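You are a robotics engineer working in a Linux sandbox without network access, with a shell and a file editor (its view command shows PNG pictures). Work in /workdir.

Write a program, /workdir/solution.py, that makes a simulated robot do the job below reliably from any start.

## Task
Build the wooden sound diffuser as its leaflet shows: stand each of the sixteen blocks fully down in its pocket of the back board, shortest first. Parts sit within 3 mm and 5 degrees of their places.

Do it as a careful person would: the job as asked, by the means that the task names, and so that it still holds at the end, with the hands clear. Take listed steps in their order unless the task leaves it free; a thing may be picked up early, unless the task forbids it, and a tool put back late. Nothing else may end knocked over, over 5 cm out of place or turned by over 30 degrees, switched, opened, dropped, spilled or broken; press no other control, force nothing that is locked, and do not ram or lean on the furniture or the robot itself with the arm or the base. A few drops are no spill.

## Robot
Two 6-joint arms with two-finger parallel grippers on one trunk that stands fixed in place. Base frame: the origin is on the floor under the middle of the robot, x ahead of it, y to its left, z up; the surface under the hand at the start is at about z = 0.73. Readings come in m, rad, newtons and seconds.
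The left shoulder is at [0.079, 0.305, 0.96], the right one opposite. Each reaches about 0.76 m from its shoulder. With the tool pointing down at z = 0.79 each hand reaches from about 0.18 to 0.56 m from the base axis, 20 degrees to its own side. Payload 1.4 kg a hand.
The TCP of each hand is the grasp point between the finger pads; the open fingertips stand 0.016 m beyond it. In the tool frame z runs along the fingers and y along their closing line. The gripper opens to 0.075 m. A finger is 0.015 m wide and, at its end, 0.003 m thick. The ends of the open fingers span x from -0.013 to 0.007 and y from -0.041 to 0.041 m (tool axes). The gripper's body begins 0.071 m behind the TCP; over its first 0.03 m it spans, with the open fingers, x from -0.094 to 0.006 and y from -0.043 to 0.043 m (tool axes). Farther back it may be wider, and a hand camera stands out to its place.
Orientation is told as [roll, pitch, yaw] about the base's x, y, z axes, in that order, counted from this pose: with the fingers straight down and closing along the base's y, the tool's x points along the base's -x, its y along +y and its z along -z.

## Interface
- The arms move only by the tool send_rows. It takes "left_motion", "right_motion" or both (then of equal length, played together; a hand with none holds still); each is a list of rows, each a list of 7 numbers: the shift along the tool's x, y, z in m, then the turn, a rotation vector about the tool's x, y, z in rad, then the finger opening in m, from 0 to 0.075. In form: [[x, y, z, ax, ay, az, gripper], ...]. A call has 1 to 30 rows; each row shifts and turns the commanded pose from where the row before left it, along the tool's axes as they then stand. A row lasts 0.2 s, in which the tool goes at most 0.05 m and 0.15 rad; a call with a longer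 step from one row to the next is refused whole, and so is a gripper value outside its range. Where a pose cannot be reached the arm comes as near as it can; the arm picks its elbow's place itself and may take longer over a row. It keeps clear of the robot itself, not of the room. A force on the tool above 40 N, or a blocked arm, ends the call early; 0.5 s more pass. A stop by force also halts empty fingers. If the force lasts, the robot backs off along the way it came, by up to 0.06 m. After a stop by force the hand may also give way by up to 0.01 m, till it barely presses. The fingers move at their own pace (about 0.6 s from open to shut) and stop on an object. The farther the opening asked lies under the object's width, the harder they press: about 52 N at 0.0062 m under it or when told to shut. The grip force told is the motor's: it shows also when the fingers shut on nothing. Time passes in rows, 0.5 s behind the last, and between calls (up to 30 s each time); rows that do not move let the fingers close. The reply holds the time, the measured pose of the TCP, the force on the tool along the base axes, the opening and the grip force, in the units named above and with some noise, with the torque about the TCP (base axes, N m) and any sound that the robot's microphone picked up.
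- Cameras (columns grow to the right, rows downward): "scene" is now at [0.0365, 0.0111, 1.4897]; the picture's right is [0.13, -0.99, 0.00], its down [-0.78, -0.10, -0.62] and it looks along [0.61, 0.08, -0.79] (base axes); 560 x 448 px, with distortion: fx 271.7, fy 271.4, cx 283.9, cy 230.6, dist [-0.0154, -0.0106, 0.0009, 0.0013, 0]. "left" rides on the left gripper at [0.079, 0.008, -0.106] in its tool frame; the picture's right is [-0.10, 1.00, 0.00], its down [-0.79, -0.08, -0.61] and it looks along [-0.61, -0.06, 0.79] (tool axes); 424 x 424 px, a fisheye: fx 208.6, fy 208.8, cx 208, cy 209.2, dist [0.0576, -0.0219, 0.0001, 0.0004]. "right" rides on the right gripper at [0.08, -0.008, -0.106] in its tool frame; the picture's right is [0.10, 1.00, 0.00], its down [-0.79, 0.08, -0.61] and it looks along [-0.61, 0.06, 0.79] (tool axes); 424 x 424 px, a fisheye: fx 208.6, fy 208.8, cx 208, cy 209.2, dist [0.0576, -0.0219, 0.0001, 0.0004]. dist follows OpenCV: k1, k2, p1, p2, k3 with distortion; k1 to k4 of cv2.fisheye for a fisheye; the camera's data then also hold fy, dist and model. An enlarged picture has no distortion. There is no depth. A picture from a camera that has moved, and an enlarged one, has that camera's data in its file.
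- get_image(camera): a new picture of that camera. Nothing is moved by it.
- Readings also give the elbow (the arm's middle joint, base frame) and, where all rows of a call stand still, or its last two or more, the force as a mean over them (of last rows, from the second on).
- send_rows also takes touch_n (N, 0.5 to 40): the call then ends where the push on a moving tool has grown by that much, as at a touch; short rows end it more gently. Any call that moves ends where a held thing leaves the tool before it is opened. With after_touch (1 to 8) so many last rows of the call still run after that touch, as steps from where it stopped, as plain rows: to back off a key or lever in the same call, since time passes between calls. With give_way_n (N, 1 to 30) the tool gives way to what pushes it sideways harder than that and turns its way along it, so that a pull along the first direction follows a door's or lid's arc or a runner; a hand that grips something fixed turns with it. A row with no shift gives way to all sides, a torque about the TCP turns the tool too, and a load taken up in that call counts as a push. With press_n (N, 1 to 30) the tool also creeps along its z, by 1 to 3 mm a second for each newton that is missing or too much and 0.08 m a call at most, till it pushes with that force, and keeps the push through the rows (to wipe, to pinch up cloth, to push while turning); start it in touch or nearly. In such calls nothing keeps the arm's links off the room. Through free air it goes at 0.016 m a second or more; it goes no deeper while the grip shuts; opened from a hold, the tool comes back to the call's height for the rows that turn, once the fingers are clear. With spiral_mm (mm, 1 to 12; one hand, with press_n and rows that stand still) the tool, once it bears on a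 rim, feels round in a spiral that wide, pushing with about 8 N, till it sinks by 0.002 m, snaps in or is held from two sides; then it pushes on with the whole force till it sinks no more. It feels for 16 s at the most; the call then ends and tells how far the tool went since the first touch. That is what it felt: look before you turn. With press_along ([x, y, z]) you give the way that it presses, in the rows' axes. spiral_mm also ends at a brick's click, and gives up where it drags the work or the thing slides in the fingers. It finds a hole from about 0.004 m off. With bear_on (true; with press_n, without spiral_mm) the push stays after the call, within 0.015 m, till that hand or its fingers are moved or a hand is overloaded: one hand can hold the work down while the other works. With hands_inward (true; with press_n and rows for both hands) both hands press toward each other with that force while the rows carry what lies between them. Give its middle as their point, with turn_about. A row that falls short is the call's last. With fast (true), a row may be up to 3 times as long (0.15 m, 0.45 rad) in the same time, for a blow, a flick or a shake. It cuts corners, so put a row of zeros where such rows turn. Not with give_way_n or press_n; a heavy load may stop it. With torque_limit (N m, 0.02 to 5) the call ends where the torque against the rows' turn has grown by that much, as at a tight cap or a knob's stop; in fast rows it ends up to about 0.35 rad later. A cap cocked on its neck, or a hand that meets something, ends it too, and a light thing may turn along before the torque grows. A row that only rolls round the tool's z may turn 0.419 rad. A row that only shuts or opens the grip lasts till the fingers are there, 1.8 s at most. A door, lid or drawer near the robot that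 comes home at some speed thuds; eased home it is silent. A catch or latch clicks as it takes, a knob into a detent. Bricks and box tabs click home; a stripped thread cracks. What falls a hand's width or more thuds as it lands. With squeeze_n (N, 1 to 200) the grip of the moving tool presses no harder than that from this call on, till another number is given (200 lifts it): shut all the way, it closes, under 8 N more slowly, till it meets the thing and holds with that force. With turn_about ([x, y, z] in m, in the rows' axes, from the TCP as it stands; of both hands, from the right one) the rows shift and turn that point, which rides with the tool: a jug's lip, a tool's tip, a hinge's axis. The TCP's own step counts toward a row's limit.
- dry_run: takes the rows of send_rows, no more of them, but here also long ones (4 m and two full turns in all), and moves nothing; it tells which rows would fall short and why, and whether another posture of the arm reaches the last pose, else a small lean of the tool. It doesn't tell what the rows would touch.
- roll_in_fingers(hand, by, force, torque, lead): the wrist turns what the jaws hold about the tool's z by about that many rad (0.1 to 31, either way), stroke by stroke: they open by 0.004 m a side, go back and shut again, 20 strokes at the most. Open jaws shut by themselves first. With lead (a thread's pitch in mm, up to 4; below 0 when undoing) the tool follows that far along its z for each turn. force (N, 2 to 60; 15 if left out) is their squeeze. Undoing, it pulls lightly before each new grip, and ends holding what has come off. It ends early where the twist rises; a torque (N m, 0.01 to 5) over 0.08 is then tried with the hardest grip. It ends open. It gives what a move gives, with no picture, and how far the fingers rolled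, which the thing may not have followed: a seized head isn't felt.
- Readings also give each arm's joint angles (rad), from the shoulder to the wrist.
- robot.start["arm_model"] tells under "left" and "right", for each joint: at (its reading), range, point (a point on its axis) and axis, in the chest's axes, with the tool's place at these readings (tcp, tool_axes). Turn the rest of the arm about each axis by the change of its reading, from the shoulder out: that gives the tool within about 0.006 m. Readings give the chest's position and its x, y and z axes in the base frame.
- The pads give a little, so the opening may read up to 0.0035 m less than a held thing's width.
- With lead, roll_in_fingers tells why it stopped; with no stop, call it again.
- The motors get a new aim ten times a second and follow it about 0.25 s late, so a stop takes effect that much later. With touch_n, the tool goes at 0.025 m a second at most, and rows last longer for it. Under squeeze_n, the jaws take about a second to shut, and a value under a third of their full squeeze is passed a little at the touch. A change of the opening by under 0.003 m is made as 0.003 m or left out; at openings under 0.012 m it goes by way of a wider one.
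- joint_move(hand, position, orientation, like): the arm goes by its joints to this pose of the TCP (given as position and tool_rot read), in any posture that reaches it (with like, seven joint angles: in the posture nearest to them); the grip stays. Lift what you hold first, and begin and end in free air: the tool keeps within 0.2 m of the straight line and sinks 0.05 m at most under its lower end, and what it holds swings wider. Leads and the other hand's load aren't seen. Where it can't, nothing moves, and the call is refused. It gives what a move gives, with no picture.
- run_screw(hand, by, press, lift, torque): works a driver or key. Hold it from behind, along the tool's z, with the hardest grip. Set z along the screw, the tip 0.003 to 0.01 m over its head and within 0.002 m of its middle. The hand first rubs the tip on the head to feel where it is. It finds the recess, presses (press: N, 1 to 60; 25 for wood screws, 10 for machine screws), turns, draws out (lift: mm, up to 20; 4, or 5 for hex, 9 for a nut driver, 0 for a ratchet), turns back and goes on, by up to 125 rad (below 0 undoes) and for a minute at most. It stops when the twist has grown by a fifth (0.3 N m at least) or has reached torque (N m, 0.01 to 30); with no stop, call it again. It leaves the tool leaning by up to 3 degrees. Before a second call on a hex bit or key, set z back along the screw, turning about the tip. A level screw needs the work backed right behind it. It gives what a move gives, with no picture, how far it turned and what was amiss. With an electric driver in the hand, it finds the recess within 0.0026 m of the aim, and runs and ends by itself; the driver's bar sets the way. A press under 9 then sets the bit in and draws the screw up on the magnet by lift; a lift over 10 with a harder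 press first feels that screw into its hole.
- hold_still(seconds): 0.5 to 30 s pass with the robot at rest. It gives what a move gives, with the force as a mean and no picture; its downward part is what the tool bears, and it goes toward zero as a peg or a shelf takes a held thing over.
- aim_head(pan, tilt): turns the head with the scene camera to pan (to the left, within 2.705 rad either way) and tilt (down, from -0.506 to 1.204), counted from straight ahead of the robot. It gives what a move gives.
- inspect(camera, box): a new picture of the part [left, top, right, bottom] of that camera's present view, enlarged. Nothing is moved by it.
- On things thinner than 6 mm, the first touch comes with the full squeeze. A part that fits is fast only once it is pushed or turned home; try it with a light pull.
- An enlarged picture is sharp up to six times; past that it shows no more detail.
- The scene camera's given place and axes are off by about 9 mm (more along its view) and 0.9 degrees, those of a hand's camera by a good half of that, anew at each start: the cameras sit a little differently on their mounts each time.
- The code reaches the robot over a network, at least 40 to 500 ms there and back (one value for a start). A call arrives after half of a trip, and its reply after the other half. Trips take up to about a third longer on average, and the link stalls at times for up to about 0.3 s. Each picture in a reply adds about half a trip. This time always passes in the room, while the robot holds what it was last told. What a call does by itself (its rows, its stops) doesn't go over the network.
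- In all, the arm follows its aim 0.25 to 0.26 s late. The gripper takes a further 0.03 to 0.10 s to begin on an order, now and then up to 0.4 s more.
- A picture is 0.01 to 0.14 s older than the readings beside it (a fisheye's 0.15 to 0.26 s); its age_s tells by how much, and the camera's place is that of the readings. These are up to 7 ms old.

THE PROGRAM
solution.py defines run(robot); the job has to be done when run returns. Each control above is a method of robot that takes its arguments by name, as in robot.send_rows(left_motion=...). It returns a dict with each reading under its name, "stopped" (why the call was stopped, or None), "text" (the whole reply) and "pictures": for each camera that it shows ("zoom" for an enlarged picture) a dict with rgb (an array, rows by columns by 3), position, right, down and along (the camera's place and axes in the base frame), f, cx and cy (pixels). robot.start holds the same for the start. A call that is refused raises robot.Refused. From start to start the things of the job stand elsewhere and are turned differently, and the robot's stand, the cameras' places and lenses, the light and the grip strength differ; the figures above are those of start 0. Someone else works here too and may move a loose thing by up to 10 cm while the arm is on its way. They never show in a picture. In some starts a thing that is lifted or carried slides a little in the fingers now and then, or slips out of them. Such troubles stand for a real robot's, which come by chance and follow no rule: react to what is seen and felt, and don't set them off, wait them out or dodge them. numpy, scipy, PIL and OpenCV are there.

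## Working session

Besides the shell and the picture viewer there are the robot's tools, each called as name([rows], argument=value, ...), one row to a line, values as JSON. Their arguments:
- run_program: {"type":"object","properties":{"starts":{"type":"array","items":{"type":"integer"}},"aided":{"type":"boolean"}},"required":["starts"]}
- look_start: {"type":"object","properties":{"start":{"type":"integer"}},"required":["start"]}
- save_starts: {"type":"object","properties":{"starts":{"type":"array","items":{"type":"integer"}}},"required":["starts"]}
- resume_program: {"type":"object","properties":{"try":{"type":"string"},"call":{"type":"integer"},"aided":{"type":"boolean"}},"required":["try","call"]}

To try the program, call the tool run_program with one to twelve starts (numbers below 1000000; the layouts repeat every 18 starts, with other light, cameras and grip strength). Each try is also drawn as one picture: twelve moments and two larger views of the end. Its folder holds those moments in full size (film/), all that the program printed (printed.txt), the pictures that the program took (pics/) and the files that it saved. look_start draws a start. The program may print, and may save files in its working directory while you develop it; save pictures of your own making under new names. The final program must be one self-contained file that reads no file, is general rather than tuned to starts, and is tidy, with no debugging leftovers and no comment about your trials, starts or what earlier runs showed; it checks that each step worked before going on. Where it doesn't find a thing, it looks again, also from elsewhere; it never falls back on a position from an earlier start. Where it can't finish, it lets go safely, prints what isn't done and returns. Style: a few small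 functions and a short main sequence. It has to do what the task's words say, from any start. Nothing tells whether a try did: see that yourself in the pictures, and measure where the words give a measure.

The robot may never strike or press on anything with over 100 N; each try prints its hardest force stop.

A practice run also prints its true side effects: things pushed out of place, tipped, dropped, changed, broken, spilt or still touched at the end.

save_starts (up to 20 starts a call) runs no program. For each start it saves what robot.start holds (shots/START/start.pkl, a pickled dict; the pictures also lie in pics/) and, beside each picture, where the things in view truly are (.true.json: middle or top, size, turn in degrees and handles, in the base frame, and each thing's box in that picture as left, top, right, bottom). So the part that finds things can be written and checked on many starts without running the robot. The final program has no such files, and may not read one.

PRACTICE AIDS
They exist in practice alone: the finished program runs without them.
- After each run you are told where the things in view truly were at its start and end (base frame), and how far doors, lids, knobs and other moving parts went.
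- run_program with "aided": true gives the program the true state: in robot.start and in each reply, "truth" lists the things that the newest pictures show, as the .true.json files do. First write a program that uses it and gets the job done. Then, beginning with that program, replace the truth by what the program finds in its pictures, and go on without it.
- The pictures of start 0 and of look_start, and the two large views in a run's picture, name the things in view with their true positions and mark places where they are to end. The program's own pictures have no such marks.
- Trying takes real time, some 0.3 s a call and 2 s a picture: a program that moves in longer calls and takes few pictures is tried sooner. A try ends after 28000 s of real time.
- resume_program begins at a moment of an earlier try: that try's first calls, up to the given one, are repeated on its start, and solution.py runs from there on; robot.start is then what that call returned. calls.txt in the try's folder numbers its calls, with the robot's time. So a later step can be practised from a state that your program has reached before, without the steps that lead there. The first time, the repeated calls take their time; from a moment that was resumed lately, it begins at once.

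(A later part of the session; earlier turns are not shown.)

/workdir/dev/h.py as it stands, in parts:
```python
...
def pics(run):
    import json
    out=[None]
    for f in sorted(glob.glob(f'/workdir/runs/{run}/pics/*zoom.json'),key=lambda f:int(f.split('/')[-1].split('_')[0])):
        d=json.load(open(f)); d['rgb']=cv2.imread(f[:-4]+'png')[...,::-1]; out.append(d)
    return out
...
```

run_program(starts=[468,471,473,475,476,478,479,481,482,484,474,472])

```text
start 468: the program ran to its end; ended at 779 s after 518 calls; force stops 0; side effects: none; picture: runs/037_start468/film.png
truly, at the start (base frame, m): pale diffuser block middle [0.551, -0.213, 0.745], turned 97.0 degrees; pale diffuser block middle [0.586, -0.146, 0.745], turned -133.0 degrees; pale diffuser block middle [0.306, 0.13, 0.745], turned -100.0 degrees; pale diffuser block middle [0.592, -0.324, 0.745], turned 144.0 degrees; orange diffuser block middle [0.592, 0.196, 0.755], turned 45.0 degrees; orange diffuser block middle [0.454, -0.336, 0.755], turned 69.0 degrees; orange diffuser block middle [0.293, -0.2, 0.755], turned 63.0 degrees; orange diffuser block middle [0.327, 0.224, 0.755], turned -82.0 degrees; teal diffuser block middle [0.488, 0.133, 0.765], turned -56.0 degrees; teal diffuser block middle [0.46, -0.266, 0.765], turned -25.0 degrees; teal diffuser block middle [0.319, -0.296, 0.765], turned 146.0 degrees; teal diffuser block middle [0.494, 0.214, 0.765], turned 100.0 degrees; dark diffuser block middle [0.376, -0.213, 0.775], turned -95.0 degrees; dark diffuser block middle [0.562, 0.122, 0.775], turned -144.0 degrees; dark diffuser block middle [0.378, 0.118, 0.775], turned 22.0 degrees; dark diffuser block middle [0.574, 0.005, 0.775], turned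 -111.0 degrees
truly, at the end (base frame, m): pale diffuser block middle [0.353, -0.07, 0.76], turned 90.0 degrees; pale diffuser block middle [0.398, -0.025, 0.76], turned 180.0 degrees; pale diffuser block middle [0.443, 0.02, 0.76], turned -91.0 degrees; pale diffuser block middle [0.487, -0.114, 0.76], turned 90.0 degrees; orange diffuser block middle [0.487, -0.025, 0.77], turned 0.0 degrees; orange diffuser block middle [0.397, -0.07, 0.77], turned 90.0 degrees; orange diffuser block middle [0.442, -0.114, 0.77], turned 0.0 degrees; orange diffuser block middle [0.353, 0.02, 0.77], turned -90.0 degrees; teal diffuser block middle [0.398, 0.02, 0.78], turned -90.0 degrees; teal diffuser block middle [0.442, -0.025, 0.78], turned 0.0 degrees; teal diffuser block middle [0.487, -0.069, 0.78], turned 90.0 degrees; teal diffuser block middle [0.353, -0.114, 0.78], turned 90.0 degrees; dark diffuser block middle [0.398, -0.114, 0.79], turned -90.0 degrees; dark diffuser block middle [0.353, -0.025, 0.79], turned 180.0 degrees; dark diffuser block middle [0.442, -0.069, 0.79], turned 0.0 degrees; dark diffuser block middle [0.488, 0.02, 0.79], turned -90.0 degrees
All sixteen blocks are in their pockets.

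start 471: the program ran to its end; ended at 989 s after 623 calls; force stops 0; side effects: none; picture: runs/037_start471/film.png
truly, at the start (base frame, m): pale diffuser block middle [0.314, -0.106, 0.745], turned -77.0 degrees; pale diffuser block middle [0.477, 0.15, 0.745], turned -114.0 degrees; pale diffuser block middle [0.387, 0.221, 0.745], turned -116.0 degrees; pale diffuser block middle [0.48, -0.207, 0.745], turned 136.0 degrees; orange diffuser block middle [0.541, 0.267, 0.755], turned 25.0 degrees; orange diffuser block middle [0.622, -0.17, 0.755], turned -32.0 degrees; orange diffuser block middle [0.619, -0.28, 0.755], turned -120.0 degrees; orange diffuser block middle [0.627, 0.041, 0.755], turned -95.0 degrees; teal diffuser block middle [0.544, 0.2, 0.765], turned -96.0 degrees; teal diffuser block middle [0.367, 0.143, 0.765], turned -180.0 degrees; teal diffuser block middle [0.345, -0.219, 0.765], turned -73.0 degrees; teal diffuser block middle [0.632, 0.101, 0.765], turned -1.0 degrees; dark diffuser block middle [0.553, -0.166, 0.775], turned -19.0 degrees; dark diffuser block middle [0.477, 0.222, 0.775], turned -90.0 degrees; dark diffuser block middle [0.615, 0.224, 0.775], turned 66.0 degrees; dark diffuser block middle [0.634, -0.034, 0.775], turned -83.0 degrees
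truly, at the end (base frame, m): pale diffuser block middle [0.403, -0.019, 0.76], turned -90.0 degrees; pale diffuser block middle [0.492, 0.07, 0.76], turned -1.0 degrees; pale diffuser block middle [0.448, 0.025, 0.76], turned -91.0 degrees; pale diffuser block middle [0.538, -0.064, 0.76], turned 90.0 degrees; orange diffuser block middle [0.403, 0.07, 0.77], turned -90.0 degrees; orange diffuser block middle [0.493, -0.064, 0.77], turned 0.0 degrees; orange diffuser block middle [0.448, -0.019, 0.77], turned -90.0 degrees; orange diffuser block middle [0.538, 0.025, 0.77], turned -90.0 degrees; teal diffuser block middle [0.448, 0.07, 0.78], turned -90.0 degrees; teal diffuser block middle [0.403, -0.065, 0.78], turned 180.0 degrees; teal diffuser block middle [0.538, -0.019, 0.78], turned -90.0 degrees; teal diffuser block middle [0.493, 0.025, 0.78], turned 0.0 degrees; dark diffuser block middle [0.447, -0.064, 0.79], turned 0.0 degrees; dark diffuser block middle [0.403, 0.025, 0.79], turned -180.0 degrees; dark diffuser block middle [0.538, 0.07, 0.79], turned 90.0 degrees; dark diffuser block middle [0.493, -0.019, 0.79], turned -90.0 degrees
Trying anew: the block is no longer where it was.
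All sixteen blocks are in their pockets.

start 473: the program ran to its end; ended at 893 s after 542 calls; force stops 0; side effects: none; picture: runs/037_start473/film.png
truly, at the start (base frame, m): pale diffuser block middle [0.508, -0.295, 0.745], turned -60.0 degrees; pale diffuser block middle [0.574, 0.223, 0.745], turned 75.0 degrees; pale diffuser block middle [0.358, 0.205, 0.745], turned -104.0 degrees; pale diffuser block middle [0.597, -0.168, 0.745], turned -97.0 degrees; orange diffuser block middle [0.566, 0.002, 0.755], turned 174.0 degrees; orange diffuser block middle [0.292, -0.37, 0.755], turned -105.0 degrees; orange diffuser block middle [0.3, -0.217, 0.755], turned -162.0 degrees; orange diffuser block middle [0.589, -0.238, 0.755], turned -112.0 degrees; teal diffuser block middle [0.487, 0.113, 0.765], turned -81.0 degrees; teal diffuser block middle [0.404, -0.32, 0.765], turned -71.0 degrees; teal diffuser block middle [0.292, -0.299, 0.765], turned 32.0 degrees; teal diffuser block middle [0.588, 0.097, 0.765], turned 132.0 degrees; dark diffuser block middle [0.432, -0.233, 0.775], turned -106.0 degrees; dark diffuser block middle [0.452, 0.209, 0.775], turned -87.0 degrees; dark diffuser block middle [0.286, 0.117, 0.775], turned 84.0 degrees; dark diffuser block middle [0.589, -0.081, 0.775], turned -122.0 degrees
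truly, at the end (base frame, m): pale diffuser block middle [0.487, -0.114, 0.76], turned 0.0 degrees; pale diffuser block middle [0.353, -0.07, 0.76], turned -1.0 degrees; pale diffuser block middle [0.398, -0.025, 0.76], turned -90.0 degrees; pale diffuser block middle [0.442, 0.02, 0.76], turned -90.0 degrees; orange diffuser block middle [0.487, -0.025, 0.77], turned -180.0 degrees; orange diffuser block middle [0.398, -0.07, 0.77], turned -90.0 degrees; orange diffuser block middle [0.443, -0.114, 0.77], turned 90.0 degrees; orange diffuser block middle [0.353, 0.02, 0.77], turned 0.0 degrees; teal diffuser block middle [0.397, 0.02, 0.78], turned -90.0 degrees; teal diffuser block middle [0.488, -0.069, 0.78], turned 0.0 degrees; teal diffuser block middle [0.442, -0.025, 0.78], turned -180.0 degrees; teal diffuser block middle [0.353, -0.114, 0.78], turned 89.0 degrees; dark diffuser block middle [0.442, -0.07, 0.79], turned -91.0 degrees; dark diffuser block middle [0.487, 0.02, 0.79], turned -90.0 degrees; dark diffuser block middle [0.353, -0.025, 0.79], turned 91.0 degrees; dark diffuser block middle [0.398, -0.115, 0.79], turned 180.0 degrees
All sixteen blocks are in their pockets.

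start 475: the program ran to its end; ended at 1102 s after 618 calls; force stops 0; side effects: none; picture: runs/037_start475/film.png
truly, at the start (base frame, m): pale diffuser block middle [0.578, -0.244, 0.745], turned 151.0 degrees; pale diffuser block middle [0.437, 0.209, 0.745], turned -83.0 degrees; pale diffuser block middle [0.357, 0.22, 0.745], turned -162.0 degrees; pale diffuser block middle [0.659, -0.318, 0.745], turned 123.0 degrees; orange diffuser block middle [0.521, 0.202, 0.755], turned -74.0 degrees; orange diffuser block middle [0.471, -0.327, 0.755], turned -179.0 degrees; orange diffuser block middle [0.274, -0.352, 0.755], turned -114.0 degrees; orange diffuser block middle [0.435, 0.101, 0.755], turned -108.0 degrees; teal diffuser block middle [0.5, 0.113, 0.765], turned -87.0 degrees; teal diffuser block middle [0.482, -0.246, 0.765], turned 165.0 degrees; teal diffuser block middle [0.298, -0.23, 0.765], turned -140.0 degrees; teal diffuser block middle [0.585, 0.096, 0.765], turned 176.0 degrees; dark diffuser block middle [0.392, -0.211, 0.775], turned -177.0 degrees; dark diffuser block middle [0.599, 0.172, 0.775], turned -9.0 degrees; dark diffuser block middle [0.338, 0.147, 0.775], turned 55.0 degrees; dark diffuser block middle [0.575, -0.012, 0.775], turned 6.0 degrees
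truly, at the end (base frame, m): pale diffuser block middle [0.487, -0.114, 0.76], turned -180.0 degrees; pale diffuser block middle [0.398, -0.025, 0.76], turned -90.0 degrees; pale diffuser block middle [0.442, 0.02, 0.76], turned 180.0 degrees; pale diffuser block middle [0.353, -0.069, 0.76], turned -90.0 degrees; orange diffuser block middle [0.353, 0.02, 0.77], turned -90.0 degrees; orange diffuser block middle [0.443, -0.114, 0.77], turned -90.0 degrees; orange diffuser block middle [0.398, -0.07, 0.77], turned -90.0 degrees; orange diffuser block middle [0.488, -0.025, 0.77], turned -90.0 degrees; teal diffuser block middle [0.353, -0.114, 0.78], turned 179.0 degrees; teal diffuser block middle [0.487, -0.07, 0.78], turned -180.0 degrees; teal diffuser block middle [0.443, -0.025, 0.78], turned -89.0 degrees; teal diffuser block middle [0.398, 0.02, 0.78], turned 180.0 degrees; dark diffuser block middle [0.443, -0.07, 0.79], turned 180.0 degrees; dark diffuser block middle [0.487, 0.02, 0.79], turned 0.0 degrees; dark diffuser block middle [0.353, -0.025, 0.79], turned -1.0 degrees; dark diffuser block middle [0.398, -0.114, 0.79], turned 0.0 degrees
Trying anew: the block turns between the fingers.
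Trying anew: the block is no longer where it was.
All sixteen blocks are in their pockets.

start 476: the program ran to its end; ended at 1126 s after 585 calls; force stops 0; side effects: none; picture: runs/037_start476/film.png
truly, at the start (base frame, m): pale diffuser block middle [0.585, 0.03, 0.745], turned -11.0 degrees; pale diffuser block middle [0.43, 0.215, 0.745], turned -21.0 degrees; pale diffuser block middle [0.331, 0.118, 0.745], turned -131.0 degrees; pale diffuser block middle [0.577, -0.273, 0.745], turned -105.0 degrees; orange diffuser block middle [0.496, 0.128, 0.755], turned -55.0 degrees; orange diffuser block middle [0.591, -0.133, 0.755], turned -3.0 degrees; orange diffuser block middle [0.322, -0.205, 0.755], turned 178.0 degrees; orange diffuser block middle [0.564, -0.053, 0.755], turned -1.0 degrees; teal diffuser block middle [0.659, 0.221, 0.765], turned -128.0 degrees; teal diffuser block middle [0.29, -0.368, 0.765], turned 36.0 degrees; teal diffuser block middle [0.306, -0.299, 0.765], turned 113.0 degrees; teal diffuser block middle [0.602, 0.093, 0.765], turned -90.0 degrees; dark diffuser block middle [0.504, -0.269, 0.775], turned -141.0 degrees; dark diffuser block middle [0.405, 0.152, 0.775], turned -92.0 degrees; dark diffuser block middle [0.342, 0.201, 0.775], turned -13.0 degrees; dark diffuser block middle [0.596, 0.152, 0.775], turned -98.0 degrees
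truly, at the end (base frame, m): pale diffuser block middle [0.487, -0.114, 0.76], turned 0.0 degrees; pale diffuser block middle [0.353, -0.069, 0.76], turned 0.0 degrees; pale diffuser block middle [0.398, -0.025, 0.76], turned -90.0 degrees; pale diffuser block middle [0.443, 0.02, 0.76], turned -91.0 degrees; orange diffuser block middle [0.353, 0.02, 0.77], turned 0.0 degrees; orange diffuser block middle [0.398, -0.069, 0.77], turned 0.0 degrees; orange diffuser block middle [0.442, -0.114, 0.77], turned 90.0 degrees; orange diffuser block middle [0.488, -0.025, 0.77], turned 0.0 degrees; teal diffuser block middle [0.353, -0.115, 0.78], turned 180.0 degrees; teal diffuser block middle [0.443, -0.025, 0.78], turned -180.0 degrees; teal diffuser block middle [0.487, -0.07, 0.78], turned -90.0 degrees; teal diffuser block middle [0.398, 0.02, 0.78], turned -91.0 degrees; dark diffuser block middle [0.398, -0.114, 0.79], turned -180.0 degrees; dark diffuser block middle [0.488, 0.02, 0.79], turned -91.0 degrees; dark diffuser block middle [0.353, -0.025, 0.79], turned -91.0 degrees; dark diffuser block middle [0.443, -0.07, 0.79], turned 180.0 degrees
All sixteen blocks are in their pockets.

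start 478: the program ran to its end; ended at 897 s after 508 calls; force stops 0; side effects: none; picture: runs/037_start478/film.png
truly, at the start (base frame, m): pale diffuser block middle [0.514, -0.21, 0.745], turned -87.0 degrees; pale diffuser block middle [0.596, -0.061, 0.745], turned 27.0 degrees; pale diffuser block middle [0.338, 0.194, 0.745], turned 111.0 degrees; pale diffuser block middle [0.577, -0.179, 0.745], turned -157.0 degrees; orange diffuser block middle [0.427, 0.126, 0.755], turned -160.0 degrees; orange diffuser block middle [0.421, -0.197, 0.755], turned 24.0 degrees; orange diffuser block middle [0.283, -0.313, 0.755], turned 92.0 degrees; orange diffuser block middle [0.551, -0.274, 0.755], turned -119.0 degrees; teal diffuser block middle [0.602, 0.204, 0.765], turned -88.0 degrees; teal diffuser block middle [0.284, -0.208, 0.765], turned -62.0 degrees; teal diffuser block middle [0.39, -0.328, 0.765], turned -68.0 degrees; teal diffuser block middle [0.583, 0.083, 0.765], turned -74.0 degrees; dark diffuser block middle [0.461, -0.308, 0.775], turned -84.0 degrees; dark diffuser block middle [0.423, 0.204, 0.775], turned 142.0 degrees; dark diffuser block middle [0.528, 0.183, 0.775], turned 179.0 degrees; dark diffuser block middle [0.5, 0.114, 0.775], turned 55.0 degrees
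truly, at the end (base frame, m): pale diffuser block middle [0.353, -0.069, 0.76], turned 180.0 degrees; pale diffuser block middle [0.398, -0.025, 0.76], turned -1.0 degrees; pale diffuser block middle [0.443, 0.02, 0.76], turned 90.0 degrees; pale diffuser block middle [0.487, -0.114, 0.76], turned 179.0 degrees; orange diffuser block middle [0.398, -0.07, 0.77], turned 179.0 degrees; orange diffuser block middle [0.442, -0.114, 0.77], turned 90.0 degrees; orange diffuser block middle [0.353, 0.02, 0.77], turned -90.0 degrees; orange diffuser block middle [0.487, -0.025, 0.77], turned 180.0 degrees; teal diffuser block middle [0.353, -0.115, 0.78], turned 180.0 degrees; teal diffuser block middle [0.488, -0.069, 0.78], turned 0.0 degrees; teal diffuser block middle [0.443, -0.025, 0.78], turned -91.0 degrees; teal diffuser block middle [0.398, 0.02, 0.78], turned -90.0 degrees; dark diffuser block middle [0.398, -0.114, 0.79], turned -1.0 degrees; dark diffuser block middle [0.353, -0.025, 0.79], turned 89.0 degrees; dark diffuser block middle [0.443, -0.07, 0.79], turned -180.0 degrees; dark diffuser block middle [0.488, 0.02, 0.79], turned 0.0 degrees
All sixteen blocks are in their pockets.

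start 479: the program ran to its end; ended at 1130 s after 673 calls; force stops 0; side effects: none; picture: runs/037_start479/film.png
truly, at the start (base frame, m): pale diffuser block middle [0.455, -0.196, 0.745], turned -22.0 degrees; pale diffuser block middle [0.285, 0.128, 0.745], turned 19.0 degrees; pale diffuser block middle [0.649, 0.191, 0.745], turned 162.0 degrees; pale diffuser block middle [0.579, -0.158, 0.745], turned -167.0 degrees; orange diffuser block middle [0.578, -0.063, 0.755], turned 163.0 degrees; orange diffuser block middle [0.536, -0.271, 0.755], turned -72.0 degrees; orange diffuser block middle [0.322, -0.315, 0.755], turned 55.0 degrees; orange diffuser block middle [0.34, 0.194, 0.755], turned 87.0 degrees; teal diffuser block middle [0.403, 0.209, 0.765], turned 109.0 degrees; teal diffuser block middle [0.285, -0.235, 0.765], turned -80.0 degrees; teal diffuser block middle [0.459, -0.271, 0.765], turned 32.0 degrees; teal diffuser block middle [0.578, 0.076, 0.765], turned -53.0 degrees; dark diffuser block middle [0.576, -0.337, 0.775], turned -6.0 degrees; dark diffuser block middle [0.493, 0.198, 0.775], turned -61.0 degrees; dark diffuser block middle [0.371, 0.123, 0.775], turned -92.0 degrees; dark diffuser block middle [0.478, 0.122, 0.775], turned -167.0 degrees
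truly, at the end (base frame, m): pale diffuser block middle [0.353, -0.069, 0.76], turned -90.0 degrees; pale diffuser block middle [0.443, 0.02, 0.76], turned 90.0 degrees; pale diffuser block middle [0.398, -0.025, 0.76], turned 180.0 degrees; pale diffuser block middle [0.487, -0.114, 0.76], turned -180.0 degrees; orange diffuser block middle [0.487, -0.024, 0.77], turned -180.0 degrees; orange diffuser block middle [0.398, -0.069, 0.77], turned 0.0 degrees; orange diffuser block middle [0.353, 0.021, 0.77], turned 180.0 degrees; orange diffuser block middle [0.443, -0.114, 0.77], turned 0.0 degrees; teal diffuser block middle [0.353, -0.115, 0.78], turned 90.0 degrees; teal diffuser block middle [0.487, -0.069, 0.78], turned -180.0 degrees; teal diffuser block middle [0.442, -0.024, 0.78], turned 0.0 degrees; teal diffuser block middle [0.398, 0.02, 0.78], turned -1.0 degrees; dark diffuser block middle [0.487, 0.02, 0.79], turned 90.0 degrees; dark diffuser block middle [0.398, -0.114, 0.79], turned -90.0 degrees; dark diffuser block middle [0.443, -0.069, 0.79], turned -180.0 degrees; dark diffuser block middle [0.353, -0.025, 0.79], turned 90.0 degrees
Trying anew: the block is no longer where it was.
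Trying anew: the block turns between the fingers.
All sixteen blocks are in their pockets.

start 481: the program ran to its end; ended at 1003 s after 589 calls; force stops 0; side effects: none; picture: runs/037_start481/film.png
truly, at the start (base frame, m): pale diffuser block middle [0.306, -0.293, 0.745], turned 172.0 degrees; pale diffuser block middle [0.424, 0.131, 0.745], turned -91.0 degrees; pale diffuser block middle [0.361, 0.184, 0.745], turned 167.0 degrees; pale diffuser block middle [0.591, 0.17, 0.745], turned -163.0 degrees; orange diffuser block middle [0.522, 0.156, 0.755], turned -29.0 degrees; orange diffuser block middle [0.61, -0.336, 0.755], turned -90.0 degrees; orange diffuser block middle [0.505, -0.304, 0.755], turned -14.0 degrees; orange diffuser block middle [0.592, -0.007, 0.755], turned -90.0 degrees; teal diffuser block middle [0.432, 0.199, 0.765], turned 21.0 degrees; teal diffuser block middle [0.585, -0.075, 0.765], turned 164.0 degrees; teal diffuser block middle [0.562, -0.161, 0.765], turned -102.0 degrees; teal diffuser block middle [0.586, 0.083, 0.765], turned -66.0 degrees; dark diffuser block middle [0.377, -0.207, 0.775], turned 116.0 degrees; dark diffuser block middle [0.287, 0.118, 0.775], turned 155.0 degrees; dark diffuser block middle [0.356, 0.113, 0.775], turned -86.0 degrees; dark diffuser block middle [0.491, -0.209, 0.775], turned -91.0 degrees
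truly, at the end (base frame, m): pale diffuser block middle [0.487, -0.115, 0.76], turned 90.0 degrees; pale diffuser block middle [0.398, -0.025, 0.76], turned -91.0 degrees; pale diffuser block middle [0.353, -0.07, 0.76], turned 0.0 degrees; pale diffuser block middle [0.443, 0.02, 0.76], turned -90.0 degrees; orange diffuser block middle [0.353, 0.02, 0.77], turned 0.0 degrees; orange diffuser block middle [0.398, -0.069, 0.77], turned 90.0 degrees; orange diffuser block middle [0.443, -0.114, 0.77], turned -90.0 degrees; orange diffuser block middle [0.487, -0.024, 0.77], turned -90.0 degrees; teal diffuser block middle [0.353, -0.115, 0.78], turned -90.0 degrees; teal diffuser block middle [0.443, -0.024, 0.78], turned 180.0 degrees; teal diffuser block middle [0.487, -0.069, 0.78], turned -89.0 degrees; teal diffuser block middle [0.398, 0.02, 0.78], turned -90.0 degrees; dark diffuser block middle [0.443, -0.07, 0.79], turned -180.0 degrees; dark diffuser block middle [0.353, -0.025, 0.79], turned 89.0 degrees; dark diffuser block middle [0.488, 0.02, 0.79], turned -90.0 degrees; dark diffuser block middle [0.397, -0.115, 0.79], turned -90.0 degrees
All sixteen blocks are in their pockets.

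start 482: the program ran to its end; ended at 1023 s after 538 calls; force stops 0; side effects: none; picture: runs/037_start482/film.png
truly, at the start (base frame, m): pale diffuser block middle [0.384, -0.2, 0.745], turned -86.0 degrees; pale diffuser block middle [0.268, 0.197, 0.745], turned 70.0 degrees; pale diffuser block middle [0.311, 0.112, 0.745], turned -109.0 degrees; pale diffuser block middle [0.456, -0.201, 0.745], turned 118.0 degrees; orange diffuser block middle [0.51, 0.18, 0.755], turned -62.0 degrees; orange diffuser block middle [0.432, -0.314, 0.755], turned 0.0 degrees; orange diffuser block middle [0.305, -0.362, 0.755], turned 46.0 degrees; orange diffuser block middle [0.491, 0.114, 0.755], turned -176.0 degrees; teal diffuser block middle [0.617, 0.213, 0.765], turned 8.0 degrees; teal diffuser block middle [0.574, -0.295, 0.765], turned 113.0 degrees; teal diffuser block middle [0.306, -0.224, 0.765], turned -162.0 degrees; teal diffuser block middle [0.583, -0.016, 0.765], turned 77.0 degrees; dark diffuser block middle [0.5, -0.286, 0.775], turned -4.0 degrees; dark diffuser block middle [0.425, 0.201, 0.775], turned -146.0 degrees; dark diffuser block middle [0.407, 0.116, 0.775], turned 169.0 degrees; dark diffuser block middle [0.557, -0.222, 0.775], turned 61.0 degrees
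truly, at the end (base frame, m): pale diffuser block middle [0.488, -0.114, 0.76], turned -90.0 degrees; pale diffuser block middle [0.397, -0.025, 0.76], turned 90.0 degrees; pale diffuser block middle [0.442, 0.02, 0.76], turned -90.0 degrees; pale diffuser block middle [0.353, -0.069, 0.76], turned -90.0 degrees; orange diffuser block middle [0.398, -0.07, 0.77], turned 180.0 degrees; orange diffuser block middle [0.443, -0.114, 0.77], turned -1.0 degrees; orange diffuser block middle [0.488, -0.025, 0.77], turned 90.0 degrees; orange diffuser block middle [0.353, 0.02, 0.77], turned -91.0 degrees; teal diffuser block middle [0.353, -0.114, 0.78], turned -90.0 degrees; teal diffuser block middle [0.487, -0.07, 0.78], turned 180.0 degrees; teal diffuser block middle [0.442, -0.025, 0.78], turned -180.0 degrees; teal diffuser block middle [0.398, 0.02, 0.78], turned 90.0 degrees; dark diffuser block middle [0.398, -0.114, 0.79], turned 0.0 degrees; dark diffuser block middle [0.487, 0.02, 0.79], turned -90.0 degrees; dark diffuser block middle [0.353, -0.025, 0.79], turned 180.0 degrees; dark diffuser block middle [0.442, -0.07, 0.79], turned 90.0 degrees
All sixteen blocks are in their pockets.

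start 484: the program ran to its end; ended at 925 s after 560 calls; force stops 0; side effects: none; picture: runs/037_start484/film.png
truly, at the start (base frame, m): pale diffuser block middle [0.455, -0.312, 0.745], turned -179.0 degrees; pale diffuser block middle [0.557, 0.12, 0.745], turned 87.0 degrees; pale diffuser block middle [0.507, 0.204, 0.745], turned -145.0 degrees; pale diffuser block middle [0.638, -0.133, 0.745], turned -63.0 degrees; orange diffuser block middle [0.347, 0.121, 0.755], turned 176.0 degrees; orange diffuser block middle [0.56, -0.252, 0.755], turned -89.0 degrees; orange diffuser block middle [0.376, -0.224, 0.755], turned -119.0 degrees; orange diffuser block middle [0.621, -0.035, 0.755], turned -114.0 degrees; teal diffuser block middle [0.623, 0.123, 0.765], turned 19.0 degrees; teal diffuser block middle [0.496, -0.215, 0.765], turned -13.0 degrees; teal diffuser block middle [0.38, -0.313, 0.765], turned -127.0 degrees; teal diffuser block middle [0.413, 0.204, 0.765], turned 159.0 degrees; dark diffuser block middle [0.577, -0.316, 0.775], turned -37.0 degrees; dark diffuser block middle [0.486, 0.129, 0.775], turned 144.0 degrees; dark diffuser block middle [0.41, 0.127, 0.775], turned -72.0 degrees; dark diffuser block middle [0.705, -0.325, 0.775], turned -23.0 degrees
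truly, at the end (base frame, m): pale diffuser block middle [0.403, -0.069, 0.76], turned 180.0 degrees; pale diffuser block middle [0.493, 0.02, 0.76], turned 89.0 degrees; pale diffuser block middle [0.448, -0.024, 0.76], turned 90.0 degrees; pale diffuser block middle [0.538, -0.114, 0.76], turned -90.0 degrees; orange diffuser block middle [0.403, 0.02, 0.77], turned 179.0 degrees; orange diffuser block middle [0.537, -0.025, 0.77], turned -90.0 degrees; orange diffuser block middle [0.492, -0.114, 0.77], turned 180.0 degrees; orange diffuser block middle [0.448, -0.07, 0.77], turned -90.0 degrees; teal diffuser block middle [0.403, -0.114, 0.78], turned -90.0 degrees; teal diffuser block middle [0.537, -0.069, 0.78], turned 0.0 degrees; teal diffuser block middle [0.493, -0.025, 0.78], turned -90.0 degrees; teal diffuser block middle [0.447, 0.02, 0.78], turned 90.0 degrees; dark diffuser block middle [0.448, -0.114, 0.79], turned -1.0 degrees; dark diffuser block middle [0.403, -0.025, 0.79], turned 90.0 degrees; dark diffuser block middle [0.493, -0.07, 0.79], turned -90.0 degrees; dark diffuser block middle [0.538, 0.02, 0.79], turned 90.0 degrees
All sixteen blocks are in their pockets.

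start 474: the program ran to its end; ended at 919 s after 543 calls; force stops 0; side effects: none; picture: runs/037_start474/film.png
truly, at the start (base frame, m): pale diffuser block middle [0.45, -0.273, 0.745], turned -147.0 degrees; pale diffuser block middle [0.469, 0.2, 0.745], turned -80.0 degrees; pale diffuser block middle [0.283, 0.119, 0.745], turned 66.0 degrees; pale diffuser block middle [0.372, -0.305, 0.745], turned -65.0 degrees; orange diffuser block middle [0.307, 0.186, 0.755], turned 5.0 degrees; orange diffuser block middle [0.358, -0.208, 0.755], turned -90.0 degrees; orange diffuser block middle [0.241, -0.206, 0.755], turned 5.0 degrees; orange diffuser block middle [0.5, 0.12, 0.755], turned -126.0 degrees; teal diffuser block middle [0.537, 0.203, 0.765], turned 98.0 degrees; teal diffuser block middle [0.226, -0.295, 0.765], turned -60.0 degrees; teal diffuser block middle [0.297, -0.276, 0.765], turned 112.0 degrees; teal diffuser block middle [0.52, 0.002, 0.765], turned 22.0 degrees; dark diffuser block middle [0.465, -0.193, 0.775], turned 111.0 degrees; dark diffuser block middle [0.378, 0.193, 0.775], turned 26.0 degrees; dark diffuser block middle [0.428, 0.129, 0.775], turned 171.0 degrees; dark diffuser block middle [0.529, -0.274, 0.775], turned 56.0 degrees
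truly, at the end (base frame, m): pale diffuser block middle [0.348, -0.024, 0.76], turned -90.0 degrees; pale diffuser block middle [0.303, -0.07, 0.76], turned 180.0 degrees; pale diffuser block middle [0.393, 0.02, 0.76], turned 180.0 degrees; pale diffuser block middle [0.437, -0.114, 0.76], turned 0.0 degrees; orange diffuser block middle [0.303, 0.02, 0.77], turned -91.0 degrees; orange diffuser block middle [0.392, -0.114, 0.77], turned -90.0 degrees; orange diffuser block middle [0.348, -0.069, 0.77], turned -180.0 degrees; orange diffuser block middle [0.438, -0.025, 0.77], turned -90.0 degrees; teal diffuser block middle [0.303, -0.114, 0.78], turned 0.0 degrees; teal diffuser block middle [0.393, -0.024, 0.78], turned -90.0 degrees; teal diffuser block middle [0.438, -0.069, 0.78], turned 180.0 degrees; teal diffuser block middle [0.348, 0.02, 0.78], turned 0.0 degrees; dark diffuser block middle [0.393, -0.069, 0.79], turned -180.0 degrees; dark diffuser block middle [0.437, 0.02, 0.79], turned 0.0 degrees; dark diffuser block middle [0.303, -0.025, 0.79], turned 90.0 degrees; dark diffuser block middle [0.348, -0.114, 0.79], turned 0.0 degrees
All sixteen blocks are in their pockets.

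start 472: the program ran to its end; ended at 953 s after 605 calls; force stops 0; side effects: none; picture: runs/037_start472/film.png
truly, at the start (base frame, m): pale diffuser block middle [0.344, -0.193, 0.745], turned -12.0 degrees; pale diffuser block middle [0.474, 0.177, 0.745], turned 137.0 degrees; pale diffuser block middle [0.315, 0.114, 0.745], turned -38.0 degrees; pale diffuser block middle [0.476, -0.212, 0.745], turned -31.0 degrees; orange diffuser block middle [0.383, 0.12, 0.755], turned -91.0 degrees; orange diffuser block middle [0.182, -0.228, 0.755], turned -156.0 degrees; orange diffuser block middle [0.185, -0.373, 0.755], turned 0.0 degrees; orange diffuser block middle [0.488, 0.011, 0.755], turned -90.0 degrees; teal diffuser block middle [0.477, -0.085, 0.765], turned 156.0 degrees; teal diffuser block middle [0.504, -0.301, 0.765], turned 82.0 degrees; teal diffuser block middle [0.253, -0.206, 0.765], turned -138.0 degrees; teal diffuser block middle [0.477, 0.094, 0.765], turned 132.0 degrees; dark diffuser block middle [0.248, -0.331, 0.775], turned 111.0 degrees; dark diffuser block middle [0.387, 0.185, 0.775], turned -88.0 degrees; dark diffuser block middle [0.234, 0.143, 0.775], turned -19.0 degrees; dark diffuser block middle [0.411, -0.264, 0.775], turned -179.0 degrees
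truly, at the end (base frame, m): pale diffuser block middle [0.252, -0.07, 0.76], turned 0.0 degrees; pale diffuser block middle [0.298, -0.025, 0.76], turned 90.0 degrees; pale diffuser block middle [0.342, 0.021, 0.76], turned 0.0 degrees; pale diffuser block middle [0.387, -0.114, 0.76], turned -90.0 degrees; orange diffuser block middle [0.387, -0.025, 0.77], turned -90.0 degrees; orange diffuser block middle [0.343, -0.114, 0.77], turned -90.0 degrees; orange diffuser block middle [0.298, -0.07, 0.77], turned 90.0 degrees; orange diffuser block middle [0.253, 0.02, 0.77], turned -90.0 degrees; teal diffuser block middle [0.342, -0.024, 0.78], turned 90.0 degrees; teal diffuser block middle [0.387, -0.069, 0.78], turned 1.0 degrees; teal diffuser block middle [0.253, -0.114, 0.78], turned 180.0 degrees; teal diffuser block middle [0.297, 0.02, 0.78], turned -180.0 degrees; dark diffuser block middle [0.298, -0.114, 0.79], turned 91.0 degrees; dark diffuser block middle [0.387, 0.02, 0.79], turned -90.0 degrees; dark diffuser block middle [0.253, -0.025, 0.79], turned -90.0 degrees; dark diffuser block middle [0.342, -0.07, 0.79], turned 180.0 degrees
All sixteen blocks are in their pockets.
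```

```bash
cd /workdir
cd dev; python - <<'EOF'
from h import *
P=pics('037_start479')
a=cv2.resize(P[4]['rgb'][...,::-1],(750,600)); 
sc=[p for p in P[1:] if abs(p['position'][2]-P[1]['position'][2])<0.02]
b=cv2.resize(sc[-1]['rgb'][...,::-1],(750,600))
cv2.imwrite('z.png',np.hstack([a,b]))
EOF
cmp ../solution.py final_037.py && echo same
```

```text
same
```

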